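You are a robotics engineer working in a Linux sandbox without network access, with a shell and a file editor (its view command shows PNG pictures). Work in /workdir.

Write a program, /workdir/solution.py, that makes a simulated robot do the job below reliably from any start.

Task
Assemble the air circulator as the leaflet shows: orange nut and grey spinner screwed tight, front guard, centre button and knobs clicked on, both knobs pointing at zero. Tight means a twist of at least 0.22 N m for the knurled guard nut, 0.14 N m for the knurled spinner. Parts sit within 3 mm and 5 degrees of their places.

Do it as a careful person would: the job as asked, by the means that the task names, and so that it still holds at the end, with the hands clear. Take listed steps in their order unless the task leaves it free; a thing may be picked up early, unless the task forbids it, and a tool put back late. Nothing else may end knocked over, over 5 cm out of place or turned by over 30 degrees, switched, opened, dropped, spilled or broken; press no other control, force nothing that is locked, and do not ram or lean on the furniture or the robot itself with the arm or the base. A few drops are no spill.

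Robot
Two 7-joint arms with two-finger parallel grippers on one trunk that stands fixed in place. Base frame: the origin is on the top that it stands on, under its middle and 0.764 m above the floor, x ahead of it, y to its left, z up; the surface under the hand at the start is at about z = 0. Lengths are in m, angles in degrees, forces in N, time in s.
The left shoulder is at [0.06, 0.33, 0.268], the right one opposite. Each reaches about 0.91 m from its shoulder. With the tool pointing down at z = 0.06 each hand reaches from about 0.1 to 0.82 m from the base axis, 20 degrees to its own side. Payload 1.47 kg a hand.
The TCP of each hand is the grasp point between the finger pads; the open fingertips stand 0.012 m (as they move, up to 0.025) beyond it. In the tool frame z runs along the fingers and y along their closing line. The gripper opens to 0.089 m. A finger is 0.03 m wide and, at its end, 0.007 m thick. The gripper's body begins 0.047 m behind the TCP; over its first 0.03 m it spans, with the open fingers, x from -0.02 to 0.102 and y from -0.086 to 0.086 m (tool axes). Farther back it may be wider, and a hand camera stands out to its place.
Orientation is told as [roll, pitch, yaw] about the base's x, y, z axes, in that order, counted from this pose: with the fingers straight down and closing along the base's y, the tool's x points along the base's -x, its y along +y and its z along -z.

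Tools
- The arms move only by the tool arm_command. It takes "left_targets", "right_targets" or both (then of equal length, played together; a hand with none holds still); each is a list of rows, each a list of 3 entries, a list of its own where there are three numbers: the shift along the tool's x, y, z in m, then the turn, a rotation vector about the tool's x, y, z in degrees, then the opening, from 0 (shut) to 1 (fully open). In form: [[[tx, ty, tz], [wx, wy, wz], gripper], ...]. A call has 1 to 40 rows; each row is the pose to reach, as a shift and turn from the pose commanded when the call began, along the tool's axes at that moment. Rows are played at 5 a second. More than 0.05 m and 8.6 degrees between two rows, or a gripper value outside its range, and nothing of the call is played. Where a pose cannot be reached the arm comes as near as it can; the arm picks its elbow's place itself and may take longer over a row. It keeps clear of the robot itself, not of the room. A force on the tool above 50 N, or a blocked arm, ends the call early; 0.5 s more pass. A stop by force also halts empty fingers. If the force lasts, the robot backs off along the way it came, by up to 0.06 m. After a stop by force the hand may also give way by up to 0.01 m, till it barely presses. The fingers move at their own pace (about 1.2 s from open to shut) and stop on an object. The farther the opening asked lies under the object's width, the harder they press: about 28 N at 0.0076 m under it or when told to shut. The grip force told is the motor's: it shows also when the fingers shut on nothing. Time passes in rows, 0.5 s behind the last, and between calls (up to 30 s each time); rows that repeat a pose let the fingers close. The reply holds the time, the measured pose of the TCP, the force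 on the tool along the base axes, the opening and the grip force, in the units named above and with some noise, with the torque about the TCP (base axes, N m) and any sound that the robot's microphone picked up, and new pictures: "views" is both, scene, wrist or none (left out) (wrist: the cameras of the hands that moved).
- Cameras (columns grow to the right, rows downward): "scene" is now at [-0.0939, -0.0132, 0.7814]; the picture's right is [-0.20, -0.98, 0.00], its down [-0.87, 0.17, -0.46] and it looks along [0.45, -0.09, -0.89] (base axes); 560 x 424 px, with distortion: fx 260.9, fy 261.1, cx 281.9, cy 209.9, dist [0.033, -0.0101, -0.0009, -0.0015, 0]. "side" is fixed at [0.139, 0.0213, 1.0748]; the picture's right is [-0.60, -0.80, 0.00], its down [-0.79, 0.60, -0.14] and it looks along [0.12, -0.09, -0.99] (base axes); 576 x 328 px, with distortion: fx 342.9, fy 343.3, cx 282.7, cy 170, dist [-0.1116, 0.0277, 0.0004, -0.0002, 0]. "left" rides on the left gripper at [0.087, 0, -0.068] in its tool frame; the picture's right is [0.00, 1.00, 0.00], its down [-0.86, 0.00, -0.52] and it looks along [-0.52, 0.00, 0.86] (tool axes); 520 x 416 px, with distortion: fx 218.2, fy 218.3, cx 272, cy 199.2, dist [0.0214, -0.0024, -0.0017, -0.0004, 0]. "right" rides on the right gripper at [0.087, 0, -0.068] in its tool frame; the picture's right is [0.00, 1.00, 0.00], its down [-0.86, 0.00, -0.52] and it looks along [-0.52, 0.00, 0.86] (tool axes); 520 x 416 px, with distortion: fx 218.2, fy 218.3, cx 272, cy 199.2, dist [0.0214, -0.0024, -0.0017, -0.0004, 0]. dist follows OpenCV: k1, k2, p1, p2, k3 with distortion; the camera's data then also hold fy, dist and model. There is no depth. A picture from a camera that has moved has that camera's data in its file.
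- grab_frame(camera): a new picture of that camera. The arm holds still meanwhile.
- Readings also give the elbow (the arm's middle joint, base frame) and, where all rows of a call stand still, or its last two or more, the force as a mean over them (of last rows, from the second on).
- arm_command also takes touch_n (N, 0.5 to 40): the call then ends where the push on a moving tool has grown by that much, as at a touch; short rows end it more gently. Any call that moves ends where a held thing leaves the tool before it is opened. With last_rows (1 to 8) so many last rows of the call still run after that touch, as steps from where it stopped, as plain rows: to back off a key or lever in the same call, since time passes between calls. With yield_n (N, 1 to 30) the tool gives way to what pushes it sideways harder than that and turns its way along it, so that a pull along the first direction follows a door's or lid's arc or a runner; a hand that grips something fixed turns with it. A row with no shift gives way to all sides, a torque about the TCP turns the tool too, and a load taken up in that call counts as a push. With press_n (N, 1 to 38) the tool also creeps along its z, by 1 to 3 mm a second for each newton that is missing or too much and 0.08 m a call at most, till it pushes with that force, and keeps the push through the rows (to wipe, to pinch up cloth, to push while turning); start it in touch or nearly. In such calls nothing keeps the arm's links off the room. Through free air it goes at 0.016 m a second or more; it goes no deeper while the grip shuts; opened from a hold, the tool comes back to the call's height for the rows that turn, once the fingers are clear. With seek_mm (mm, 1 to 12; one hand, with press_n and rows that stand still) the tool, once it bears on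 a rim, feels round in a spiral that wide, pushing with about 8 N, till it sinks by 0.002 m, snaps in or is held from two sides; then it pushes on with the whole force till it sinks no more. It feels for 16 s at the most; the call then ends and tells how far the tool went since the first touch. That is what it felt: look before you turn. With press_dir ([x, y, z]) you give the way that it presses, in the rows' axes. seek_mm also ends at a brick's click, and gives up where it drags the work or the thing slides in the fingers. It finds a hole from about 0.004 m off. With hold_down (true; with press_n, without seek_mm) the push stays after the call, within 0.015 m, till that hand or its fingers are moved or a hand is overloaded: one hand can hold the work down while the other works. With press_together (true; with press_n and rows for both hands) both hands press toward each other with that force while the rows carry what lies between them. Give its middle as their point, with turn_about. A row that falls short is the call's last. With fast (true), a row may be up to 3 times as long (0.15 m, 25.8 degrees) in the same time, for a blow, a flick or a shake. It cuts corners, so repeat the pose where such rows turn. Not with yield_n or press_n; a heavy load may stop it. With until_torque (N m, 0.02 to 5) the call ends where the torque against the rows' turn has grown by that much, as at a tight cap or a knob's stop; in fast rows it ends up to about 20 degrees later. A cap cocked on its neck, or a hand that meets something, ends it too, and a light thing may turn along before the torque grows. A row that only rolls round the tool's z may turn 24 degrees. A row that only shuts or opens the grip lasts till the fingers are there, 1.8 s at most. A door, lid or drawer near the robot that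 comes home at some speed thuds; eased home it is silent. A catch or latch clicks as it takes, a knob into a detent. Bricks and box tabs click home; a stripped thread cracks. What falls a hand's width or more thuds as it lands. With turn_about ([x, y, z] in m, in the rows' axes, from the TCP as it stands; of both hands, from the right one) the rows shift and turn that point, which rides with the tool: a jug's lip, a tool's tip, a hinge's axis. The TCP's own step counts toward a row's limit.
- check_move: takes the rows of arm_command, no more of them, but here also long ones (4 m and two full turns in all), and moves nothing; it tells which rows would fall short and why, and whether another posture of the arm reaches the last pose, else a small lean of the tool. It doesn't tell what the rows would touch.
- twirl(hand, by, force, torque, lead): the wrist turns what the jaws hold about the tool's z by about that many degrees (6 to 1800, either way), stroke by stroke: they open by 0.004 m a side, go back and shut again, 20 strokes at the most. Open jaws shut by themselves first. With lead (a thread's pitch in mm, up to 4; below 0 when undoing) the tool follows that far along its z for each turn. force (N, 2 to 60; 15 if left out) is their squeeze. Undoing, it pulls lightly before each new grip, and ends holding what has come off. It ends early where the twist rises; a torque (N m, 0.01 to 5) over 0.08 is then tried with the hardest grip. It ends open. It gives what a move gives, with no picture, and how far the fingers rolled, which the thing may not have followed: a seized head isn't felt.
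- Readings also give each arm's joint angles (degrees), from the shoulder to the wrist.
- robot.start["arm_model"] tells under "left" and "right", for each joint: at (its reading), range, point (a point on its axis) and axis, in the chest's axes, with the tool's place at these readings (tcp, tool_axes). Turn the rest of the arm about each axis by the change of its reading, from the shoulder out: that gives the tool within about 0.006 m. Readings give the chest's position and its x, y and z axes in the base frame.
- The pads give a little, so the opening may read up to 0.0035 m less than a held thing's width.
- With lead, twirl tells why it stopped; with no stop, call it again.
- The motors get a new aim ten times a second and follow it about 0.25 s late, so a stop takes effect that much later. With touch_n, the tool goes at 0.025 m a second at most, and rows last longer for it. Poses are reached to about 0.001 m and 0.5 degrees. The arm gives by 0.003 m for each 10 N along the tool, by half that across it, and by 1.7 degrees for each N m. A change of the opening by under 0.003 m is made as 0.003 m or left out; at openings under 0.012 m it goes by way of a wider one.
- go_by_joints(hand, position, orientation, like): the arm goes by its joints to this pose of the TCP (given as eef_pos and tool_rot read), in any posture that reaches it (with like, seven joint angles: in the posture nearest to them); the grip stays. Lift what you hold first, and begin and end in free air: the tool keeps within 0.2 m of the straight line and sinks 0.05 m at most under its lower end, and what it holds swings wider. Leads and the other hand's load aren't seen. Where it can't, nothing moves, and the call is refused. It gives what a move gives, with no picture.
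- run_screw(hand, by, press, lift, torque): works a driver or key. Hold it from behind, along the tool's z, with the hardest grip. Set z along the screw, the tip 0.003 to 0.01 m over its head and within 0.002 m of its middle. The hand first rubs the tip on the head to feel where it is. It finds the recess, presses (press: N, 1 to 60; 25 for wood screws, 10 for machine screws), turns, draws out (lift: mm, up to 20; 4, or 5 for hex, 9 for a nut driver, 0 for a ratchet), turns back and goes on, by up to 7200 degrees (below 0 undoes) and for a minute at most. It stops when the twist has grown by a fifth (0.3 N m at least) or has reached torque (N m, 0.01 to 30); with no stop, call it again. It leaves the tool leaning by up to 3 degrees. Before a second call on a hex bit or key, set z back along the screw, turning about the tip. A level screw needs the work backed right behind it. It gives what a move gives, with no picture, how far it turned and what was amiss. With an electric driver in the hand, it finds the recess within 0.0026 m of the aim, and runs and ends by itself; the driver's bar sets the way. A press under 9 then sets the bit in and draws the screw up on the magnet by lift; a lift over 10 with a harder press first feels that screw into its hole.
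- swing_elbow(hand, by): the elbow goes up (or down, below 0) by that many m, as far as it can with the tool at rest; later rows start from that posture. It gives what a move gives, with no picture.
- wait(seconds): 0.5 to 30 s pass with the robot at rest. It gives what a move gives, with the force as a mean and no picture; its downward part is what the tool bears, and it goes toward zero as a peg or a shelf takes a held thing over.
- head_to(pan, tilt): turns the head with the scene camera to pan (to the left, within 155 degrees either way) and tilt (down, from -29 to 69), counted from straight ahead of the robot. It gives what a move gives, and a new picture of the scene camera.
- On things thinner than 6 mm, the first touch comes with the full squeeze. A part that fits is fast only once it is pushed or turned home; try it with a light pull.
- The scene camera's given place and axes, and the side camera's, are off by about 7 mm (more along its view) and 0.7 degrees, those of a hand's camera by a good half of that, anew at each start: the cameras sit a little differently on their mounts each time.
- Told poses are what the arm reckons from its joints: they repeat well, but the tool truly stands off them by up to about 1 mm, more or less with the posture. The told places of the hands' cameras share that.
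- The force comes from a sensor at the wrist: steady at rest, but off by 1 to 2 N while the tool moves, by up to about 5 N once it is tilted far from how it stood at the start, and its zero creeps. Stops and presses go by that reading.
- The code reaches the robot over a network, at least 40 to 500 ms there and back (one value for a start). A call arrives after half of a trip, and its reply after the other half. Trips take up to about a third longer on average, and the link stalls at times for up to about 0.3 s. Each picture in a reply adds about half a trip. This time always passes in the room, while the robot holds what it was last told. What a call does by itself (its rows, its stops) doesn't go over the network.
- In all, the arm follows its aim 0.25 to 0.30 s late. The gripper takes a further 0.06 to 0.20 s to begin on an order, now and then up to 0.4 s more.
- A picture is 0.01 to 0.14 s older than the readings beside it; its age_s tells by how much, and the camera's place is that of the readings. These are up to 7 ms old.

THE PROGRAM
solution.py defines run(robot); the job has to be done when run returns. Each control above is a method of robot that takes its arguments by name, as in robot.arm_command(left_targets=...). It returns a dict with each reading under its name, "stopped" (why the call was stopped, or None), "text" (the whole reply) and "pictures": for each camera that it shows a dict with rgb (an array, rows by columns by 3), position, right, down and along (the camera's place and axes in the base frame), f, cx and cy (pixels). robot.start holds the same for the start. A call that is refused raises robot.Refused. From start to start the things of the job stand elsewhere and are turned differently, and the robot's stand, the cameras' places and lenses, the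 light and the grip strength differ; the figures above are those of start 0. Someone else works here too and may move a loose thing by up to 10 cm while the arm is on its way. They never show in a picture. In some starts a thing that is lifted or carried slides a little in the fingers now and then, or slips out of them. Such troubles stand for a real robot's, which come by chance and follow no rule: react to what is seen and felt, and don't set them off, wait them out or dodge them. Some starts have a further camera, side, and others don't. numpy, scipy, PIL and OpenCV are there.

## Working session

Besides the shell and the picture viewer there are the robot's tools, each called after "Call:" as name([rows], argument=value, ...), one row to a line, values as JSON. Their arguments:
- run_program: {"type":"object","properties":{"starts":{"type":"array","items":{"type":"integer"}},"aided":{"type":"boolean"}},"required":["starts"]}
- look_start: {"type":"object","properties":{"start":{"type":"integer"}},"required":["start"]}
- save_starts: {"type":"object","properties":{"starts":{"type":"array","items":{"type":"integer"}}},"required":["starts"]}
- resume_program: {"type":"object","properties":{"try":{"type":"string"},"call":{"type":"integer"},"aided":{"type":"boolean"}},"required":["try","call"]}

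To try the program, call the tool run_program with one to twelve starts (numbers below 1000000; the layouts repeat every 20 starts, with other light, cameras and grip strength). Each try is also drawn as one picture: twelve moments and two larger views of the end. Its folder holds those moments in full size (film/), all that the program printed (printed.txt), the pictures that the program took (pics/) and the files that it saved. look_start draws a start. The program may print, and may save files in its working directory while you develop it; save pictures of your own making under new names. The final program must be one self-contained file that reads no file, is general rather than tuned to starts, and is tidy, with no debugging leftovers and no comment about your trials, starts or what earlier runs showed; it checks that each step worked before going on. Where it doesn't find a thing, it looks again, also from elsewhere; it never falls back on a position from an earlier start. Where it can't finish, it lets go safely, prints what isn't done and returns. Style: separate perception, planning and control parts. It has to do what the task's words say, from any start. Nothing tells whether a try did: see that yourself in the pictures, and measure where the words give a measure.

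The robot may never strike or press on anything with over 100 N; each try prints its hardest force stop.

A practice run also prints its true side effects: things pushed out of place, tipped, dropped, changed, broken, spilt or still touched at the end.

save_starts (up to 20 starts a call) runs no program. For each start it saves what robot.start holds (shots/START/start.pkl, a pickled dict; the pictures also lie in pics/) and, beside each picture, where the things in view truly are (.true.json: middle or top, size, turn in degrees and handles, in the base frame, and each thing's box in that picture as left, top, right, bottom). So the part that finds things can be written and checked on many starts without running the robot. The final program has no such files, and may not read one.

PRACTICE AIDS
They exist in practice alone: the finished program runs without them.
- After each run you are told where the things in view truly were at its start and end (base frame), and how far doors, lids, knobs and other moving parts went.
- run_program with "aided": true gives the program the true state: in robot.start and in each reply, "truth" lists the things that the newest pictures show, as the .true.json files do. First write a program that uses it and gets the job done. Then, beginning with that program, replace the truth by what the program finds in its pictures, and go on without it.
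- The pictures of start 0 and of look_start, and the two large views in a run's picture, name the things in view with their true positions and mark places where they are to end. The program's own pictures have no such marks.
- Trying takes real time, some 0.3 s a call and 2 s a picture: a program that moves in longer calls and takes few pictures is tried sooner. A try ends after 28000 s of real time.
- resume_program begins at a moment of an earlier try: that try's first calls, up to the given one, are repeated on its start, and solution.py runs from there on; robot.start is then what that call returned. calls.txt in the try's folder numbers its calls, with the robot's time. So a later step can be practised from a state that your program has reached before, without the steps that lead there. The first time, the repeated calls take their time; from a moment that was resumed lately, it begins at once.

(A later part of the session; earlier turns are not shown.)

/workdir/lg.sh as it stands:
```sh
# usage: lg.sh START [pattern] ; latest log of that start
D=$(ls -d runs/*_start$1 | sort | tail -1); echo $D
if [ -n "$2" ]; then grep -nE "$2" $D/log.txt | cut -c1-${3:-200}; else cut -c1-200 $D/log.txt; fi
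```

```bash
cd /workdir && ls runs | tail -15 && sh lg.sh 88 'aim|locate|stand |knob:' 220 | head -80
```

```text
035_start73
036_start60
037_start69
038_start60
038_start63
038_start73
038_start75
038_start81
038_start85
038_start86
038_start88
038_start90
038_start92
038_start97
038_start99
runs/038_start88
75:  92.8 r knob:mount.park.travel go_by_  [ 0.4042 -0.3503  0.3477] h-16.6 l-0.1 F[-0.1  0.2  0.2] Mz0.01 g0.0887 q3 -0
76:  94.7 r knob:mount.park.travel go_by_  [ 0.3823 -0.4626  0.3659] h-32.3 l-0.0 F[-0.1  0.1  0.4] Mz0.01 g0.0887 q3 -0
77:  95.9 r knob:mount.park.travel go_by_  [ 0.3232 -0.5639  0.3833] h-48.2 l0.1 F[ 0.  -0.1  0.2] Mz0.01 g0.0887 q3 -1
78:  97.1 r knob:mount.park.travel go_by_  [ 0.2336 -0.6407  0.402 ] h-64.0 l0.2 F[ 0.1 -0.1  0.2] Mz0.01 g0.0887 q3 -2
79:  99.1 r knob:mount.park.travel go_by_  [ 0.1231 -0.6837  0.4196] h-79.7 l0.1 F[0.3 0.1 0.1] Mz0.0 g0.0887 q3 -2
80: 101.1 l knob:mount.travel go_by_  [0.2351 0.6518 0.4032] h64.6 l0.7 F[ 0.4 -0.3  0.4] Mz0.0 g0.0887 q3 -2
81: 102.3 l knob:mount.travel go_by_  [0.3332 0.5837 0.387 ] h49.1 l1.7 F[ 0.2 -0.3  0.3] Mz0.0 g0.0887 q3 1
82: 103.5 l knob:mount.travel go_by_  [0.405  0.4865 0.3708] h33.6 l2.5 F[ 0.3 -0.4  0.2] Mz-0.01 g0.0887 q3 -0
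83: 104.7 l knob:mount.travel go_by_  [0.4435 0.3686 0.3539] h18.3 l3.6 F[ 0.6 -0.5  0. ] Mz-0.03 g0.0887 q3 0
84: 106.7 l knob:mount.travel go_by_  [0.4439 0.2447 0.3379] h2.9 l4.5 F[0.4 0.  0.2] Mz-0.01 g0.0887 q3 1
85: 108.0 l knob:mount.travel go_by_  [0.402  0.124  0.3209] h-12.3 l5.1 F[0.5 0.4 0.4] Mz0.0 g0.0887 q3 1
86: 109.2 l knob:mount.travel go_by_  [0.3224 0.0209 0.3047] h-28.0 l6.2 F[ 0.8 -0.6  0.4] Mz0.0 g0.0887 q3 2
87: 111.1 l knob:mount.travel go_by_  [ 0.2149 -0.0527  0.2875] h-43.1 l6.9 F[0.8 0.  0.1] Mz0.01 g0.0887 q3 2
88: 113.4 l knob:mount.travel arm_co4  [ 0.2127 -0.0522  0.1986] h-43.4 l7.1 F[ 0.6 -0.1  0.4] Mz0.0 g0.0887 q3 3
90:        stand [ 0.325  -0.0749  0.009 ] yaw 6.4 q0.79 err [-1.8 -1.8  0. ] 0.4 tilt 0
91: 115.0 l knob:mount.grasp arm_co1  [ 0.2128 -0.0522  0.1986] h-43.4 l7.1 F[ 0.7 -0.1  0.3] Mz0.01 g0.0499 q3 3
92: 116.1 l knob:mount.grasp.travel go_by_  [0.2568 0.0355 0.1779] h-45.4 l7.1 F[ 0.7 -0.3  0.6] Mz0.01 g0.0499 q3 2
93: 117.2 l knob:mount.grasp.travel go_by_  [0.2715 0.1227 0.1581] h-47.5 l7.1 F[ 0.2 -0.2  0.5] Mz0.0 g0.0499 q3 -0
94: 118.2 l knob:mount.grasp.travel go_by_  [0.2618 0.2011 0.1372] h-50.1 l6.8 F[ 0.7 -0.1  0.3] Mz0.01 g0.0499 q3 -0
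95:       look 016_knob_locate.pkl 
96:        locate [0.2548 0.2081 0.009 ] yaw -0.3 q1.00 err [-0.2 -1.9  0. ] -0.3 tilt 0
97: 119.8 l knob:mount.grasp arm_co3  [0.2555 0.2066 0.0724] h-50.0 l7.1 F[ 0.  -0.3  0.1] Mz-0.01 g0.0499 q3 -0
98:       look 017_knob_locate.pkl 
99:        locate [0.2542 0.2082 0.009 ] yaw -0.3 q0.86 err [-0.8 -1.8  0. ] -0.3 tilt 0
100: 122.2 l knob:grasp.close_on.feel arm_co8  [0.2535 0.209  0.0388] h-50.0 l7.0 F[ 0.2 -0.3  0. ] Mz0.0 g0.0499 q3 0
101: 123.8 l knob:mount.grasp.close_on arm_co1  [0.2534 0.209  0.0388] h-50.0 l7.0 F[ 0.3 -0.3  0.1] Mz0.0 g0.0267 q3 0
103: 124.8 l knob:mount.lift arm_co1  [0.2535 0.2096 0.0502] h-50.1 l7.3 F[ 0.3  0.4 -0.1] Mz0.0 g0.0267 q3 -0
104: 126.1 l knob:mount.lift arm_co3  [0.2582 0.2036 0.1104] h-50.1 l7.3 F[0.8 0.1 0.2] Mz0.01 g0.0267 q3 0
105: 126.9 l knob:mount.travel arm_co1  [0.2585 0.204  0.1335] h-50.0 l7.1 F[ 0.1 -0.2  0. ] Mz-0.01 g0.0267 q3 0
106: 128.1 l knob:mount.travel go_by_  [0.271  0.1237 0.134 ] h-47.6 l7.0 F[-0.4  0.3  0.5] Mz-0.01 g0.0267 q3 -0
107: 129.9 l knob:mount.travel go_by_  [0.2573 0.0357 0.1338] h-45.5 l7.0 F[0.4 0.  0.2] Mz0.0 g0.0264 q3 2
108: 131.0 l knob:mount.travel go_by_  [ 0.2137 -0.0549  0.1336] h-43.5 l7.0 F[0.2 0.1 0. ] Mz0.0 g0.0264 q3 9
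109: 132.9 l knob:mount.travel arm_co2  [ 0.2152 -0.055   0.0886] h-43.1 l7.1 F[ 0.4 -0.4 -0.5] Mz0.01 g0.0264 q3 3
111: 133.9 l knob:mount.put_on.put_on arm_co1  [ 0.2186 -0.0519  0.0846] h-43.0 l7.0 F[ 0.   0.  -0.2] Mz0.0 g0.0264 q3 2
112: 135.8 l knob:put_on.put_on.feel arm_co12  [ 0.2176 -0.0516  0.0754] h-43.6 l7.1 F[0.2 0.  0.8] Mz0.0 g0.0264 q3 3 stopped in row 6 (left hand): the force on the tool changed by as much as was asked; the commanded po
113: 136.7 l knob:mount.put_on.put_on arm_co1  [ 0.2173 -0.051   0.085 ] h-43.6 l7.1 F[ 0.2 -0.3 -0.1] Mz-0.01 g0.0264 q3 3
114: 137.5 l knob:mount.put_on.put_on arm_co1  [ 0.2143 -0.0551  0.08  ] h-43.1 l6.7 F[0.1 0.1 0.1] Mz0.01 g0.0264 q3 3
115: 139.2 l knob:put_on.put_on.feel arm_co10  [ 0.2145 -0.0559  0.0753] h-43.6 l7.1 F[ 0.1 -0.2  0.7] Mz0.0 g0.0264 q3 3 stopped in row 5 (left hand): the force on the tool changed by as much as was asked; the commanded
116: 141.4 l knob:put_on.put_on.press arm_co8 7.0 [ 0.2145 -0.0557  0.0753] h-43.6 l6.8 F[ 0.3 -0.4  6.9] Mz-0.01 g0.0264 q3 3
117: 143.6 l knob:put_on.ease.press arm_co8 1.0 [ 0.2143 -0.054   0.0748] h-43.6 l7.0 F[ 0.7 -0.1  1.8] Mz0.0 g0.0264 q3 3
118: 144.5 l knob:mount.put_on.put_on arm_co1  [ 0.2136 -0.0539  0.0838] h-43.6 l7.1 F[0.3 0.1 0. ] Mz0.0 g0.0264 q3 3
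119: 145.3 l knob:mount.put_on.put_on arm_co1  [ 0.2161 -0.0566  0.0802] h-43.1 l7.1 F[ 0.1 -0.1  0.2] Mz0.0 g0.0264 q3 3
120: 146.9 l knob:put_on.put_on.feel arm_co10  [ 0.2156 -0.0572  0.0752] h-43.1 l7.1 F[0.3 0.2 0.6] Mz0.0 g0.0264 q3 3 stopped in row 5 (left hand): the force on the tool changed by as much as was asked; the commanded po
121: 149.1 l knob:put_on.put_on.press arm_co8 7.0 [ 0.216  -0.058   0.0752] h-43.1 l6.8 F[ 0.7 -0.3  7.1] Mz0.0 g0.0264 q3 4
122: 151.3 l knob:put_on.ease.press arm_co8 1.0 [ 0.2155 -0.0563  0.0751] h-43.1 l7.1 F[ 0.5 -0.2  0.4] Mz-0.01 g0.0264 q3 4
123: 152.2 l knob:mount.put_on.put_on arm_co1  [ 0.2153 -0.0563  0.0842] h-43.1 l7.1 F[ 0.4  0.2 -0.2] Mz-0.01 g0.0264 q3 4
124: 153.0 l knob:mount.put_on.put_on arm_co1  [ 0.2131 -0.0536  0.0801] h-43.6 l6.8 F[ 0.3 -0.2  0. ] Mz0.0 g0.0264 q3 4
125: 154.6 l knob:put_on.put_on.feel arm_co10  [ 0.2134 -0.055   0.0752] h-43.0 l7.2 F[0.  0.1 0.8] Mz0.0 g0.0264 q3 4 stopped in row 5 (left hand): the force on the tool changed by as much as was asked; the commanded po
126: 156.8 l knob:put_on.put_on.press arm_co8 7.0 [ 0.2134 -0.055   0.0752] h-43.0 l7.0 F[-0.1  1.7  8.6] Mz0.0 g0.0264 q3 4
127: 159.1 l knob:put_on.ease.press arm_co8 1.0 [ 0.2131 -0.0531  0.0752] h-43.0 l7.2 F[0.3 0.1 0.5] Mz0.0 g0.0264 q3 4
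128: 159.9 l knob:mount.put_on.put_on arm_co1  [ 0.2132 -0.053   0.0853] h-43.1 l7.4 F[0.7 0.2 0.1] Mz0.0 g0.0264 q3 4
129: 160.7 l knob:mount.put_on.put_on arm_co1  [ 0.2156 -0.0553  0.0804] h-43.0 l7.1 F[0.3 0.2 0.6] Mz0.0 g0.0264 q3 4
130: 162.3 l knob:put_on.put_on.feel arm_co10  [ 0.217  -0.0546  0.0744] h-43.6 l6.8 F[0.2 0.1 0.4] Mz-0.01 g0.0264 q3 4 stopped in row 5 (left hand): the force on the tool changed by as much as was asked; the commanded 
131: 164.5 l knob:put_on.put_on.press arm_co8 7.0 [ 0.2161 -0.0534  0.0676] h-43.5 l7.0 F[0.1 0.  2.4] Mz0.0 g0.0264 q3 4
132: 166.8 l knob:put_on.put_on.press arm_co8 7.0 [ 0.2159 -0.0538  0.0674] h-43.5 l6.7 F[ 0.8 -0.2  6.7] Mz0.0 g0.0264 q3 4
133: 169.0 l knob:click.ease.press arm_co8 1.0 [ 0.2161 -0.0533  0.0675] h-43.5 l7.0 F[ 0.2 -0.4  2.8] Mz-0.01 g0.0264 q3 4
134: 170.2 l knob:mount.click.let_go arm_co1  [ 0.2159 -0.0537  0.0671] h-43.5 l7.0 F[ 0.7 -0.4  0.3] Mz0.0 g0.0425 q3 4
135: 171.5 l knob:mount.click.let_go arm_co3  [ 0.2152 -0.0534  0.107 ] h-43.5 l6.9 F[ 0.5 -0.3  0.2] Mz0.0 g0.0425 q3 5
136: 172.7 l knob:mount.click.aim arm_co3  [ 0.2153 -0.0533  0.1706] h-43.5 l6.9 F[ 0.2 -0.2  0. ] Mz0.0 g0.0425 q3 5
137:       look 020_knob_locate.pkl 
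138:        locate [ 0.2164 -0.0552  0.0387] yaw 12.4 q0.94 err [-0.6 -2.2 -0.3] -0.6 tilt 0
140:        stand [ 0.3249 -0.0748  0.009 ] yaw 6.2 q0.79 err [-1.9 -1.7  0. ] 0.2 tilt 0
141: 174.1 l knob:click.aim.travel go_by_  [ 0.215  -0.053   0.1064] h-43.5 l7.1 F[ 0.1 -0.1  0.7] Mz0.0 g0.0425 q3 6
142: 175.0 l knob:click.aim.close_on arm_co1  [ 0.2186 -0.0575  0.1028] h-43.5 l7.0 F[ 0.4 -0.2  0.5] Mz-0.01 g0.0425 q3 6
143: 177.2 l knob:aim.close_on.feel arm_co8  [ 0.2144 -0.0533  0.0679] h-43.5 l6.7 F[ 0.  -0.1  1.1] Mz0.0 g0.0425 q3 6
144: 178.6 l knob:click.aim.close_on arm_co1  [ 0.2147 -0.0532  0.0681] h-43.5 l6.7 F[1.1 1.  1. ] Mz-0.01 g0.0264 q3 6
145:       look 022_knob_aim.pkl held est-true [-0.4272 -0.9772 -0.3   ] tilt 0 yaw -2.6
146: 179.6 l knob:mount.click.aim arm_co1  [ 0.2148 -0.053   0.0681] h-49.8 l6.7 F[1.  1.1 0.6] Mz0.0 g0.0264 q3 6
147: 180.9 l knob:click.aim.let_go arm_co1  [ 0.2148 -0.0539  0.0681] h-49.8 l6.7 F[0.6 0.2 0.4] Mz0.0 g0.0425 q3 6
148: 182.1 l knob:click.aim.let_go arm_co3  [ 0.2152 -0.0538  0.1076] h-49.8 l6.7 F[ 0.2 -0.2  0. ] Mz-0.01 g0.0425 q3 7
149: 183.3 l knob:mount.click.aim arm_co3  [ 0.2144 -0.0533  0.1701] h-49.7 l6.9 F[ 0.5 -0.2  0.3] Mz0.0 g0.0425 q3 7
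150:       look 023_knob_locate.pkl 
151:        locate [ 0.2159 -0.0564  0.0387] yaw 6.2 q1.00 err [-1.1 -2.4 -0.3] 0.2 tilt 0
153:        stand [ 0.3247 -0.075   0.009 ] yaw 6.3 q0.78 err [-1.1 -2.   0. ] 0.3 tilt 0
154: 185.4 l knob:mount.click arm_co1  [ 0.2143 -0.0538  0.1706] h-49.7 l6.9 F[0.4 0.  0.1] Mz-0.01 g0.0 q3 7
155: 186.6 l knob:mount.click.travel go_by_  [ 0.2148 -0.0562  0.1197] h-49.7 l0.1 F[ 0.5 -0.1  0.7] Mz-0.01 g0.0 q3 8
156: 187.6 l knob:mount.click.travel arm_co2  [ 0.2147 -0.0555  0.0907] h-49.6 l0.1 F[ 0.2 -0.2  0.4] Mz-0.01 g0.0 q3 9
157: 189.6 l knob:mount.click.feel arm_co7  [ 0.215  -0.0557  0.0797] h-49.7 l-0.3 F[0.5 0.2 1.1] Mz-0.01 g0.0 q3 9 stopped in row 7 (left hand): the force on the tool changed by as much as was asked; the commanded pose 
158: 191.8 l knob:mount.click.press arm_co8 17.0 [ 0.2154 -0.056   0.0784] h-49.7 l-0.2 F[ 0.4  2.1 18. ] Mz-0.01 g0.0 q3 9 heard: snap
```

```bash
cd /workdir && cat src/60_job.py
```

```text
# ---------------------------------------------------------------------------------------------
# The job
# ---------------------------------------------------------------------------------------------

class Moved(Trouble):
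    """A part is not where the plan had it, but its new place is known."""


class Assembly:
    """Takes the parts from the board and fastens them on the stand, in the leaflet's order."""

    # Where a part is tried on its place, as distances and angles from the hand's heading.
    TRIALS = [(0.0, 0)] + [(0.002, angle) for angle in (0, 180, 60, 240, 120, 300)] + [
        (0.004, angle) for angle in (0, 180, 36, 216, 144, 324, 72, 252, 108, 288)]

    def __init__(self, robot):
        self.place = Workplace(robot)
        self.scene, self.planner = self.place.scene, self.place.planner

    def run(self):
        self.place.prepare()
        for index, item in enumerate(self.scene.items):
            if item.part is REAR_GUARD:
                for later in self.scene.items[index + 1:]:
                    self.persist(self.make_handy, later)
            self.persist(self.mount, item)

    def withdraw(self):
        """Sets down what is held, and takes the hands away."""
        with suppress(Trouble):
            self.free(self.place.working)
        for hand in self.place.hands:
            with suppress(Trouble):
                self.place.park(hand)

    def persist(self, step, item):
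        """Does a step, and starts it afresh after a mishap."""
        mishap, knocks = None, 0
        for _ in range(10):
            try:
                if mishap is not None:
                    self.recover(item, mishap)
                    mishap = None
                return item.mounted or step(item)
            except Trouble as trouble:
                print(f"Trying again: {trouble}.")
                if mishap is None and not isinstance(trouble, Moved):
                    mishap = self.place.working.position
                knocks += isinstance(trouble, Knock)
                if knocks > 1:
                    break
        raise Trouble(f"the {item.part.name} could not be mounted")

    def recover(self, item, mishap):
        """Gets the hand free after a mishap at this point, and finds out how things stand now."""
        hand = self.place.working
        held = hand.grip is not None
        self.free(hand)
        view = self.place.look_from(hand, at_height(self.scene.stand.position, 0.25), 0.0)
        if not held and item.part.lies_loose and self.scene.due(item):
            item.mounted = self.place.shows_seated(view, item)
        self.place.inspect_stand(hand)
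        if not held and not item.mounted:
            self.place.find(hand, item, mishap)

    def free(self, hand):
        """Leaves the hand empty and in free air, whatever it was doing."""
        hand.ease()
        if hand.grip is not None:
            item = self.scene.held
            self.put_down(hand, item, *self.planner.setting_down(hand.arm, hand.grip, item))
        elif not hand.opening:
            hand.open(hand.gap + 0.012)

    def make_handy(self, item):
        """Moves an item that lies awkwardly to a better spot; returns the plan to mount it."""
        for _ in range(3):
            plan = self.planner.mounting(item)
            if plan is not None and (plan.cost < 2.5 or self.scene.on_socket(item)):
                break
            option = self.planner.relocation(item)
            if option is None or plan is not None and option[0] > plan.cost - 0.7:
                break
            _, move, spot = option
            hand = self.grasp(item, move)
            if self.lift(hand, item):
                self.put_down(hand, item, spot, move.put_heading)
        return plan

    def grasp(self, item, plan):
        """Brings a hand to an item and closes it on it; returns that hand."""
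        hand, part, planned = self.place.use(plan.arm), item.part, item.place
        hand.open(part.opening)
        self.place.travel(hand, plan.grip.pose(planned.position, plan.pick_heading).backed(0.10))
        for looks in range(1, 7):
            before, item.place = item.place, self.place.locate(hand, item)
            if (level_distance(item.place.position, planned.position) > 0.008
                    or abs(wrap(item.place.yaw - planned.yaw)) > 12.0):
                raise Moved(f"the {part.name} has moved")
            if looks > 1 and level_distance(item.place.position, before.position) < 0.0015:
                break
            hand.move(plan.grip.pose(item.place.position, plan.pick_heading).backed(0.035))
        self.close_on(hand, item, plan.grip, plan.pick_heading)
        return hand

    def close_on(self, hand, item, grip, heading):
        part, pose = item.part, grip.pose(item.place.position, heading)
        hand.move(pose.backed(0.035))
        if hand.feel(pose, pose.axes[:, 2], step=0.004) and hand.miss(pose) > 0.002:
            raise Trouble(f"the fingers came down on something at the {part.name}")
        hand.shut()
        if not max(0.001, part.width - 0.004) < hand.gap < part.width + 0.004:
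            raise Trouble(f"the fingers did not close on the {part.name}")
        hand.grip, self.scene.held = grip.taken(hand.pose, item.place), item

    def lift(self, hand, item):
        """Takes the grasped item up; lets it go instead where a light pull shows that it is fast on the stand."""
        part, start, rise = item.part, hand.pose, 0.012
        if self.scene.on_socket(item):
            if hand.feel(start.shifted(0.006 * UP), UP):
                hand.move(start, within=0.001)
                self.let_go(hand, part)
                return False
            rise += part.meets - part.rests
        hand.move(start.shifted(rise * UP))
        hand.move(hand.pose.backed(0.06))
        return True

    def let_go(self, hand, part):
        hand.ease()
        hand.open(part.width + 0.016)
        hand.move(hand.pose.shifted(0.04 * UP), step=0.015)

    def put_down(self, hand, item, spot, heading):
        pose = hand.grip.pose(spot, heading)
        self.place.travel(hand, pose.shifted(0.015 * UP))
        hand.feel(pose.shifted(-0.005 * UP))
        place = hand.grip.place(hand.pose)
        item.place = replace(place, position=at_height(place.position, spot[2]))
        self.let_go(hand, item.part)

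    def mount(self, item):
        part, plan = item.part, self.make_handy(item)
        if plan is None:
            raise Trouble(f"no hand can bring the {part.name} to the stand")
        hand = self.place.use(plan.arm)
        self.place.travel(hand, plan.grip.pose(self.scene.target(item, max(part.meets + 0.04, 0.16)), plan.put_heading))
        self.place.inspect_stand(hand)
        self.grasp(item, plan)
        if self.lift(hand, item):
            heading = self.scene.stand.yaw - hand.grip.turn if part is KNOB else plan.put_heading
            self.place.travel(hand, hand.grip.pose(self.scene.target(item, part.meets + 0.014), heading))
            if part not in (KNOB, FRONT_GUARD):
                self.place.inspect_stand(hand)
            self.put_on(hand, item, heading)
            if part.click_top:
                self.click(hand, item, plan.grip)
            elif part.lies_loose:
                self.let_go(hand, part)
        if part.lead:
            self.screw(hand, item)
        hand.move(hand.pose.at(max(hand.position[2], 0.2)))
        if part.lies_loose and not self.place.shows_seated(hand.look(), item):
            raise Trouble(f"the {part.name} is not on its place")
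        item.mounted = True
        with suppress(Trouble):
            self.place.inspect_stand(hand)

    def put_on(self, hand, item, heading):
        """Lowers the held part till it rests on its place, feeling round for the way in.

        It may have slid in the fingers, so a first touch beside the way in tells the height to get below.
        """
        part = item.part
        deepest = hand.grip.pose(self.scene.target(item, part.rests - 0.009), heading)

        def touch(distance, angle):
            goal = deepest.shifted(distance * unit(heading + angle))
            hand.move(goal.at(hand.position[2] - 0.005))
            if not hand.feel(goal):
                raise Trouble(f"the {part.name} met nothing where its place should be")
            return hand.position[2]

        hand.sounds, item.turns = "", 0.0
        rim = touch(0.0055, 90.0)
        for trial in self.TRIALS:
            hand.move(hand.pose.at(max(hand.position[2], rim) + 0.010))
            rim = max(rim, touch(*trial))
            hand.settle(3.0 if part.rim_grip else 7.0)
            if hand.position[2] < min(rim - 0.004, deepest.position[2] + 0.02):
                return
            hand.ease()
        raise Trouble(f"the {part.name} does not go onto its place")

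    def click(self, hand, item, grip):
        """Pushes a part home: first in the grip, then from above with the shut fingers."""
        part = item.part
        clicked = hand.press_till_click(np.arange(10.0, part.grip_push + 1.0, 7.0))
        self.let_go(hand, part)
        if clicked:
            return
        if part is KNOB:
            self.aim(hand, item, grip)
        push = self.planner.push(hand.arm, item, hand.pose.heading)
        if push is None:
            raise Trouble(f"the fingers cannot get at the {part.name} to push it")
        hand.shut()
        self.place.travel(hand, push.shifted(0.010 * UP))
        hand.feel(push.shifted(-0.005 * UP))
        clicked = hand.press_till_click((17.0, 24.0, 31.0, 38.0), beyond=3)
        hand.move(hand.pose.shifted(0.03 * UP))
        if not clicked:
            raise Trouble(f"the {part.name} did not click")

    def aim(self, hand, item, grip):
        """Turns a knob that sits loose on its pin to zero; once it has clicked, it turns no more."""
        item.place, pose = Place(self.scene.target(item, KNOB.rests)), hand.pose
        for _ in range(6):
            hand.move(hand.pose.at(0.17))
            item.place = self.place.locate(hand, item)
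            self.place.inspect_stand(hand)
            error = wrap(self.scene.stand.yaw - item.place.yaw)
            if not self.scene.on_socket(item) or abs(error) > 25.0:
                break
            if abs(error) < 2.2:
                return
            self.place.travel(hand, pose)
            self.close_on(hand, item, grip, pose.heading)
            hand.move(hand.grip.pose(hand.grip.place(hand.pose).position, hand.pose.heading + error), within=0.0007)
            self.let_go(hand, KNOB)
        raise Trouble("the knob does not sit on its pin pointing at zero")

    def screw(self, hand, item):
        """Runs a nut down its thread and tightens it; one that binds on the way is undone."""
        part, twist = item.part, 0.0
        needed = 1000.0 * (part.rests - part.seat) / part.lead
        level = Grip.nominal(part, 0.0, 0.0).pose(self.scene.target(item, part.seat + 0.0025), 0.0).position[2]
        hand.ease()
        hand.open(part.width + 0.012)
        for _ in range(int(needed) + 7):
            hand.move(Pose(at_height(hand.position, level), hand.pose.heading), within=0.001)
            turns, stiff = hand.twirl(1.0, part.lead, 0.07)
            item.turns += turns
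            twist = max(twist, self.tighten(hand, item) if stiff else 0.0)
            if twist > part.twist:
                break
        if item.turns < needed - 2.5:
            hand.twirl(-item.turns - 2.0, -part.lead, part.twist)
            hand.open(part.width + 0.016)
            item.turns = 0.0
            raise Trouble(f"the {part.name} binds on its thread")
        hand.move(hand.pose.shifted(0.04 * UP), step=0.015)
        if twist < 0.8 * part.twist:
            raise Trouble(f"the {part.name} does not get tight")

    def tighten(self, hand, item):
        """Turns a nut on in small steps, with a push that keeps the stand still; returns the greatest twist."""
        part, twist = item.part, 0.0
        hand.move(Pose(hand.position, hand.arm.azimuth(hand.position) + 30.0))
        zero = hand.twist()
        hand.shut()
        hand.press(6.0)
        for _ in range(40):
            hand.play([(np.zeros(3), np.array([0.0, 0.0, 2.0]))] * 2)
            item.turns += 2.0 / 360.0
            twist = max(twist, hand.twist() - zero)
            if twist > part.twist:
                break
        hand.ease()
        hand.open(part.width + 0.016)
        return twist


def run(robot):
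    assembly = Assembly(robot)
    try:
        assembly.run()
    except Trouble as trouble:
        print(f"Stopped: {trouble}.")
    assembly.withdraw()
    missing = [item.part.name for item in assembly.scene.loose()]
    print(f"Not mounted: {', '.join(missing)}." if missing else "The air circulator is assembled.")
```

```bash
cd /workdir && sh lg.sh 88 'aim|locate|stand |click' 200 | awk -F: '$1>=133 && $1<=175' ; echo; sh lg.sh 88 'aim|locate|stand |click' 200 | awk -F: '$1>=40 && $1<=76'; ls runs/038_start88 | head -60; cat runs/038_start88/printed.txt
```

```text
133: 169.0 l knob:click.ease.press arm_co8 1.0 [ 0.2161 -0.0533  0.0675] h-43.5 l7.0 F[ 0.2 -0.4  2.8] Mz-0.01 g0.0264 q3 4
134: 170.2 l knob:mount.click.let_go arm_co1  [ 0.2159 -0.0537  0.0671] h-43.5 l7.0 F[ 0.7 -0.4  0.3] Mz0.0 g0.0425 q3 4
135: 171.5 l knob:mount.click.let_go arm_co3  [ 0.2152 -0.0534  0.107 ] h-43.5 l6.9 F[ 0.5 -0.3  0.2] Mz0.0 g0.0425 q3 5
136: 172.7 l knob:mount.click.aim arm_co3  [ 0.2153 -0.0533  0.1706] h-43.5 l6.9 F[ 0.2 -0.2  0. ] Mz0.0 g0.0425 q3 5
137:       look 020_knob_locate.pkl 
138:        locate [ 0.2164 -0.0552  0.0387] yaw 12.4 q0.94 err [-0.6 -2.2 -0.3] -0.6 tilt 0
140:        stand [ 0.3249 -0.0748  0.009 ] yaw 6.2 q0.79 err [-1.9 -1.7  0. ] 0.2 tilt 0
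141: 174.1 l knob:click.aim.travel go_by_  [ 0.215  -0.053   0.1064] h-43.5 l7.1 F[ 0.1 -0.1  0.7] Mz0.0 g0.0425 q3 6
142: 175.0 l knob:click.aim.close_on arm_co1  [ 0.2186 -0.0575  0.1028] h-43.5 l7.0 F[ 0.4 -0.2  0.5] Mz-0.01 g0.0425 q3 6
143: 177.2 l knob:aim.close_on.feel arm_co8  [ 0.2144 -0.0533  0.0679] h-43.5 l6.7 F[ 0.  -0.1  1.1] Mz0.0 g0.0425 q3 6
144: 178.6 l knob:click.aim.close_on arm_co1  [ 0.2147 -0.0532  0.0681] h-43.5 l6.7 F[1.1 1.  1. ] Mz-0.01 g0.0264 q3 6
145:       look 022_knob_aim.pkl held est-true [-0.4272 -0.9772 -0.3   ] tilt 0 yaw -2.6
146: 179.6 l knob:mount.click.aim arm_co1  [ 0.2148 -0.053   0.0681] h-49.8 l6.7 F[1.  1.1 0.6] Mz0.0 g0.0264 q3 6
147: 180.9 l knob:click.aim.let_go arm_co1  [ 0.2148 -0.0539  0.0681] h-49.8 l6.7 F[0.6 0.2 0.4] Mz0.0 g0.0425 q3 6
148: 182.1 l knob:click.aim.let_go arm_co3  [ 0.2152 -0.0538  0.1076] h-49.8 l6.7 F[ 0.2 -0.2  0. ] Mz-0.01 g0.0425 q3 7
149: 183.3 l knob:mount.click.aim arm_co3  [ 0.2144 -0.0533  0.1701] h-49.7 l6.9 F[ 0.5 -0.2  0.3] Mz0.0 g0.0425 q3 7
150:       look 023_knob_locate.pkl 
151:        locate [ 0.2159 -0.0564  0.0387] yaw 6.2 q1.00 err [-1.1 -2.4 -0.3] 0.2 tilt 0
153:        stand [ 0.3247 -0.075   0.009 ] yaw 6.3 q0.78 err [-1.1 -2.   0. ] 0.3 tilt 0
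154: 185.4 l knob:mount.click arm_co1  [ 0.2143 -0.0538  0.1706] h-49.7 l6.9 F[0.4 0.  0.1] Mz-0.01 g0.0 q3 7
155: 186.6 l knob:mount.click.travel go_by_  [ 0.2148 -0.0562  0.1197] h-49.7 l0.1 F[ 0.5 -0.1  0.7] Mz-0.01 g0.0 q3 8
156: 187.6 l knob:mount.click.travel arm_co2  [ 0.2147 -0.0555  0.0907] h-49.6 l0.1 F[ 0.2 -0.2  0.4] Mz-0.01 g0.0 q3 9
157: 189.6 l knob:mount.click.feel arm_co7  [ 0.215  -0.0557  0.0797] h-49.7 l-0.3 F[0.5 0.2 1.1] Mz-0.01 g0.0 q3 9 stopped in row 7 (left hand): the force on the tool changed by as much as was asked;
158: 191.8 l knob:mount.click.press arm_co8 17.0 [ 0.2154 -0.056   0.0784] h-49.7 l-0.2 F[ 0.4  2.1 18. ] Mz-0.01 g0.0 q3 9 heard: snap
159: 194.0 l knob:click.ease.press arm_co8 1.0 [ 0.2141 -0.0527  0.0787] h-49.7 l0.4 F[0.6 0.  1.1] Mz-0.02 g0.0 q3 9
160: 195.1 l knob:mount.click arm_co2  [ 0.2141 -0.052   0.109 ] h-49.7 l0.4 F[ 0.3 -0.1  0. ] Mz-0.01 g0.0 q3 9
163:        stand [ 0.3253 -0.0749  0.009 ] yaw 6.2 q0.73 err [-0.5 -1.9  0. ] 0.2 tilt 0

001_-_calibrate.pkl
002_-_calibrate.pkl
003_-_calibrate.pkl
004_-_calibrate.pkl
005_-_calibrate.pkl
006_-_calibrate.pkl
007_-_board_view.pkl
008_-_calibrate.pkl
009_-_calibrate.pkl
010_-_calibrate.pkl
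011_-_calibrate.pkl
012_-_calibrate.pkl
013_-_calibrate.pkl
014_-_board_view.pkl
015_knob_inspect_stand.pkl
016_knob_locate.pkl
017_knob_locate.pkl
018_knob_grasp.pkl
019_knob_put_on.pkl
020_knob_locate.pkl
021_knob_inspect_stand.pkl
022_knob_aim.pkl
023_knob_locate.pkl
024_knob_inspect_stand.pkl
025_knob_inspect_stand.pkl
026_knob_inspect_stand.pkl
027_knob_locate.pkl
028_knob_locate.pkl
029_knob_grasp.pkl
030_knob_put_on.pkl
031_knob_locate.pkl
032_knob_inspect_stand.pkl
033_knob_inspect_stand.pkl
034_guard_locate.pkl
035_guard_locate.pkl
036_guard_grasp.pkl
037_spinner_locate.pkl
038_spinner_locate.pkl
039_spinner_grasp.pkl
040_rear_inspect_stand.pkl
041_rear_locate.pkl
042_rear_locate.pkl
043_rear_grasp.pkl
044_rear_inspect_stand.pkl
045_rear_mount.pkl
046_rear_inspect_stand.pkl
047_guard_inspect_stand.pkl
048_guard_locate.pkl
049_guard_locate.pkl
050_guard_grasp.pkl
051_guard_inspect_stand.pkl
052_guard_inspect_stand.pkl
053_rotor_inspect_stand.pkl
054_rotor_locate.pkl
055_rotor_locate.pkl
056_rotor_grasp.pkl
057_rotor_inspect_stand.pkl
058_rotor_mount.pkl
059_rotor_inspect_stand.pkl
060_spinner_inspect_stand.pkl
The air circulator is assembled.
cpu 12 real 1809 calls 464 looks 77
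```

```bash
cd /workdir && cat src/52_workplace.py src/50_hand.py
```

```text
class Workplace:
    """Moves the hands clear of things, and keeps the scene up to date by looking."""

    def __init__(self, robot):
        self.robot = robot
        self.hands = [Hand(robot, Arm(robot.start, side)) for side in ("left", "right")]
        self.working = self.hands[0]
        self.scene = Scene()
        self.planner = Planner([hand.arm for hand in self.hands], self.scene)

    def travel(self, hand, goal):
        """Goes up, across and down to a pose."""
        height = 0.32
        if self.scene.stand is not None:
            solids = self.scene.solids(self.scene.held if hand.grip else None)
            height = self.planner.transit_height([hand.pose] + hand.arm.path(hand.pose, goal),
                                                 hand_points(max(hand.opening, hand.gap), hand.grip), solids)
        hand.move(hand.pose.at(max(height, hand.position[2])), within=0.005, step=0.04)
        hand.swing(goal.at(max(height, goal.position[2])))
        hand.move(goal)

    def park(self, hand):
        if hand.miss(hand.arm.parking()) > 0.02:
            self.travel(hand, hand.arm.parking())

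    def use(self, arm):
        """The hand of this arm, with the other one out of its way."""
        chosen, other = self.hands if self.hands[0].arm is arm else self.hands[::-1]
        self.park(other)
        self.working = chosen
        return chosen

    def look_from(self, hand, point, roll):
        self.use(hand.arm)
        self.travel(hand, self.planner.viewpoint(hand.arm, point, roll))
        return hand.look()

    def overview(self):
        """Finds the board and the stand roughly, with the head."""
        for hand in self.hands:
            self.park(hand)
        for pan, tilt in ((0.0, 62.0), (-25.0, 58.0), (25.0, 58.0), (0.0, 48.0)):
            view = View(self.robot.head_to(pan=pan, tilt=tilt)["pictures"]["scene"])
            board = find_board([view])
            found = search([view], STAND, board, least=0.3) if board else []
            if found:
                self.scene.board = replace(board, half=np.maximum(board.half, BOARD_HALF))
                self.scene.stand = replace(found[0], yaw=stand_bearing([view], found[0].position))
                return
        raise Trouble("the motor stand is nowhere to be seen")

    def calibrate(self, hand):
        """Finds how the hand's camera sits, from views of the stand from all sides."""
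        views = []
        for roll, aside, z in ((-80, 0.08, 0.27), (-130, 0.0, 0.2), (-40, 0.0, 0.2),
                               (40, 0.0, 0.2), (130, 0.0, 0.2), (80, -0.08, 0.27)):
            middle = self.scene.stand.to_base(np.array([-0.03, 0.0, z]))
            views.append(self.look_from(hand, middle + aside * unit(hand.arm.azimuth(middle) + 90.0), roll))
            if len(views) == 1:
                for found in recognise(views[0], STAND, around(self.scene.stand.position, 0.12), height=0.004):
                    self.scene.stand = replace(found, position=at_height(found.position, BOARD_TOP))
        stand = fit(views, STAND.outlines, self.scene.stand, yaw=3.0, mount=hand.mount)
        if stand.quality < 0.55:
            hand.mount[:] = 0.0
            return False
        self.scene.stand = stand
        return True

    def board_view(self, hand, ahead, aside, roll):
        point = self.scene.board.place.to_base(np.array([ahead, aside * np.sign(hand.arm.base[1]), 0.32]))
        return self.look_from(hand, point, wrap(self.scene.board.place.yaw + roll - hand.arm.azimuth(point)))

    def prepare(self):
        """Gets to know the cameras and the place of everything."""
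        self.overview()
        views = []
        for hand in self.hands:
            if not any(self.calibrate(hand) for _ in range(3)):
                raise Trouble("the motor stand does not show clearly")
            views.append(self.board_view(hand, 0.05, 0.19, 0.0))
        board = find_board(views)
        if board is not None and np.allclose(board.half, BOARD_HALF, atol=0.03):
            self.scene.board = board
        self.identify(views)
        self.survey()

    def sighting(self, views, item, areas):
        """The best place in these areas at which the views show a part like this item and no other item."""
        scene, part = self.scene, item.part
        others = [scene.target(other, 0.0) if other.mounted else other.place.position for other in scene.items
                  if other.part is part and other is not item and other.place is not None]
        found = [place for view in views for area in areas for place in recognise(view, part, area, 2)
                 if place.position[2] > scene.ground(place.position) - 0.002
                 and all(level_distance(place.position, other) > part.radius for other in others)]
        best = max(found, key=lambda place: place.quality, default=None)
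        return best and replace(best, yaw=scene.board.place.yaw)

    def identify(self, views):
        """Gives the loose items whose places are not known those that show on the board in these views."""
        for item in self.scene.loose():
            item.place = item.place or self.sighting(views, item, [self.scene.board])

    def tour(self):
        """Views of the board from more and more sides."""
        for spot in ((0.05, 0.19, 0.0), (0.0, 0.27, 60.0), (0.0, 0.10, -60.0), (-0.04, 0.25, -70.0), (0.08, 0.08, 50.0)):
            for hand in sorted(self.hands, key=lambda hand: hand.miss(hand.arm.parking()), reverse=True):
                yield self.board_view(hand, *spot)

    def survey(self):
        """Looks on till every loose item is found."""
        views = self.tour()
        while unseen := [item for item in self.scene.loose() if item.place is None]:
            view = next(views, None)
            if view is None:
                raise Trouble(f"the {unseen[0].part.name} is nowhere to be seen")
            self.identify([view])

    def find(self, hand, item, last):
        """Looks for an item round the point where it was last, then all over the board."""
        scene = self.scene
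        areas = [scene.board, scene.deck, around(scene.target(item, item.part.rests), 0.006),
                 around(at_height(last, 0.0), 0.25)]
        near = (self.look_from(hand, at_height(last, np.clip(last[2] + 0.1, 0.2, 0.28)), roll) for roll in (0.0, 90.0, -90.0))
        for view in chain(near, self.tour()):
            place = self.sighting([view], item, areas)
            if place is not None:
                item.place = place
                return
        raise Trouble(f"the {item.part.name} is nowhere to be seen")

    def locate(self, hand, item):
        """Measures where a loose item is, from where the hand stands."""
        view, part = hand.look(), item.part
        place = fit([view], part.outlines, pull_in(view, part.outlines, item.place, 0.006))
        if place.quality < 0.5:
            place = self.sighting([view], item, [around(item.place.position, 0.13)])
            if place is None or self.scene.ground(place.position) != self.scene.ground(item.place.position):
                raise Trouble(f"the {part.name} is not where it was")
        yaw = pointer_bearing(view, place.position) if part is KNOB else item.place.yaw
        if yaw is None:
            raise Trouble("the knob's pointer does not show")
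        return replace(place, yaw=yaw)

    def stand_in(self, view, radius):
        """The stand as this view shows it, no farther than radius from where it was."""
        scene, outlines = self.scene, self.scene.stand_outlines()
        guess = pull_in(view, outlines, scene.stand, radius)
        if radius > 0.05 and not scene.guarded:
            guess = next(iter(recognise(view, STAND, around(scene.stand.position, radius))), guess)
        stand = fit([view], outlines, guess, yaw=1e-3 if scene.guarded else 3.0)
        return replace(stand, position=at_height(stand.position, BOARD_TOP), tilt=0.0)

    def inspect_stand(self, hand):
        """Measures where the stand is, and so that all on it sits right: from where the hand is, or from above."""
        above = at_height(self.scene.stand.position, 0.28)
        for view in chain([hand.look()], (self.look_from(hand, above, roll) for roll in (0.0, 90.0, -90.0))):
            if hand.grip is not None:
                view.hide(hand.position + hand.grip.points() @ hand.axes.T)
            for radius in (0.004, 0.12):
                stand = self.stand_in(view, radius)
                if stand.quality > 0.42:
                    self.scene.stand = stand
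                    return
        raise Trouble("the motor stand does not show as it should")

    def shows_seated(self, view, item):
        """Whether the item's colours or its outlines show on its seat."""
        seat = Place(self.scene.target(item, item.part.seat))
        outlines = [outline for outline in item.part.outlines if not outline.hole]
        return bool(search([view], item.part, around(seat.position, 0.004), least=0.75)
                    or fit([view], outlines, pull_in(view, outlines, seat, 0.003)).quality > 0.4)


# ---------------------------------------------------------------------------------------------
# Control
# ---------------------------------------------------------------------------------------------

class Trouble(Exception):
    """A step did not work out."""


class Refusal(Trouble):
    """The robot would not make a move."""


class Knock(Trouble):
    """A hand ran into something."""


class Hand:
    """One arm with its gripper and its camera."""

    def __init__(self, robot, arm):
        self.robot, self.arm, self.side = robot, arm, arm.side
        self.reading = robot.start
        self.opening = FULL_OPENING     # as commanded
        self.grip = None                # how it holds what it holds
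        self.mount = np.zeros(6)        # correction of the camera's place
        self.wood = None
        self.sounds = ""
        self.loaded = False

    def read(self, name):
        return np.array(self.reading[f"{self.side}_{name}"])

    @property
    def position(self):
        return self.read("eef_pos")

    @property
    def axes(self):
        return Rotation.from_euler("xyz", self.read("tool_rot"), degrees=True).as_matrix() @ FINGERS_DOWN

    @property
    def pose(self):
        camera_side = self.axes[:, 0]
        return Pose(self.position, bearing(camera_side), float(np.degrees(np.arcsin(-camera_side[2]))))

    @property
    def gap(self):
        return float(self.read("finger_gap"))

    def call(self, tool, may_stop=False, **arguments):
        """Uses one of the robot's tools; tells whether it stopped early, where it may."""
        try:
            self.reading = getattr(self.robot, tool)(**arguments)
        except self.robot.Refused as refused:
            raise Refusal(f"the {self.side} arm refused a move: {refused}") from refused
        self.sounds += " ".join(line for line in self.reading["text"].splitlines() if line.startswith("heard"))
        stopped = self.reading["stopped"] or ""
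        emptied = "left the tool" in stopped
        if self.grip is not None and (emptied or self.gap < 0.2 * self.grip.part.width):
            lost, self.grip = self.grip.part, None
            raise Trouble(f"the {lost.name} slipped out of the fingers")
        if stopped and not emptied and not may_stop:
            raise Knock(f"the {self.side} hand was {stopped}")
        return bool(stopped)

    def look(self):
        view = View(self.robot.grab_frame(camera=self.side)["pictures"][self.side], self.mount, self.wood)
        self.wood = view.wood
        for faces in finger_blocks(self.gap):
            view.hide(self.position + block_points(faces) @ self.axes.T)
        return view

    def rest(self, seconds=0.5):
        self.call("wait", seconds=seconds)

    def rows(self, goal, step):
        shift = self.axes.T @ (goal.position - self.position)
        turn = Rotation.from_matrix(self.axes.T @ goal.axes).as_rotvec(degrees=True)
        count = int(np.ceil(max(np.linalg.norm(shift) / step, np.linalg.norm(turn) / 8.0, 1.0)))
        return [(share * shift, share * turn) for share in np.arange(1, count + 1) / count]

    def play(self, rows, **options):
        targets = [[list(map(float, shift)), list(map(float, turn)), self.opening / FULL_OPENING]
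                   for shift, turn in rows]
        return self.call("arm_command", **{f"{self.side}_targets": targets}, **options)

    def stay(self, count=1, **options):
        return self.play([(np.zeros(3), np.zeros(3))] * count, **options)

    def open(self, opening):
        self.grip, self.opening = None, min(opening, FULL_OPENING)
        self.stay()

    def shut(self):
        self.opening = 0.0
        self.stay()

    def miss(self, goal):
        """How far the tool is from a pose; a degree counts as a millimetre."""
        turn = Rotation.from_matrix(self.axes.T @ goal.axes).magnitude()
        return max(np.linalg.norm(goal.position - self.position), 0.001 * np.degrees(turn))

    def move(self, goal, within=0.003, step=0.025):
        """Goes straight to a pose, and corrects till it is there."""
        for _ in range(3):
            if self.miss(goal) <= within:
                return
            self.play(self.rows(goal, step)[:40])
        if self.miss(goal) > max(within, 0.004):
            raise Trouble(f"the {self.side} hand cannot get to where it is needed")

    def swing(self, goal):
        """Goes round the arm's base to a pose, by its joints, so that the elbow stays up."""
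        for pose in self.arm.path(self.pose, goal, 0.15, 80.0):
            joints, reached = self.arm.solve([pose])
            orientation = Rotation.from_matrix(pose.axes @ FINGERS_DOWN).as_euler("xyz", degrees=True)
            if reached[0]:
                with suppress(Refusal):
                    self.call("go_by_joints", hand=self.side, position=pose.position.tolist(),
                              orientation=orientation.tolist(), like=joints[0].tolist())
                    continue
            for between in self.arm.path(self.pose, pose, 0.15, 40.0):
                self.play(self.rows(between, 0.04))

    def feel(self, goal, way=-UP, step=0.002, force=3.0):
        """Lines up with a pose, then goes slowly this way toward it; tells whether it touched something."""
        shift, turn = self.rows(goal, 1.0)[-1]
        way = self.axes.T @ way
        left = np.linspace(shift @ way, 0.0, int(np.clip(shift @ way / step, 1, 40)) + 1)[1:]
        return self.play([(shift - distance * way, turn) for distance in left], touch_n=force, may_stop=True)

    def press(self, force):
        """Pushes straight down, giving way sideways."""
        self.stay(8, press_n=force, yield_n=1.0, press_dir=(-self.axes[2]).tolist(), may_stop=True)
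        self.loaded = force > 1.0

    def settle(self, force):
        """Pushes till the tool sinks no more."""
        for _ in range(5):
            before = self.position[2]
            self.press(force)
            if before - self.position[2] < 0.0004:
                return

    def ease(self):
        """Takes off the load of a push, so that the tool does not spring when it comes free."""
        if self.loaded:
            self.press(1.0)

    def press_till_click(self, forces, beyond=0):
        """Pushes harder and harder, then beyond that by some millimetres; tells whether it clicked."""
        for force in forces:
            if "snap" not in self.sounds:
                self.press(force)
        for _ in range(beyond):
            if "snap" not in self.sounds and not self.reading["stopped"]:
                self.play([(-0.001 * self.axes[2], np.zeros(3))] * 2, may_stop=True)
        self.ease()
        return "snap" in self.sounds

    def twirl(self, turns, lead, torque):
        """Screws on by up to so many turns; tells how many it made and whether the twist rose."""
        stopped = self.call("twirl", hand=self.side, by=360.0 * max(turns, -5.0), force=25.0, lead=lead,
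                            torque=torque, may_stop=True)
        self.opening = self.gap
        return self.reading["fingers rolled"] / 360.0, stopped

    def twist(self):
        """The torque about the upright that the tool bears: the mean of the last reading and a new one."""
        last = self.read("moment")[2]
        self.rest()
        return float(last + self.read("moment")[2]) / 2
```

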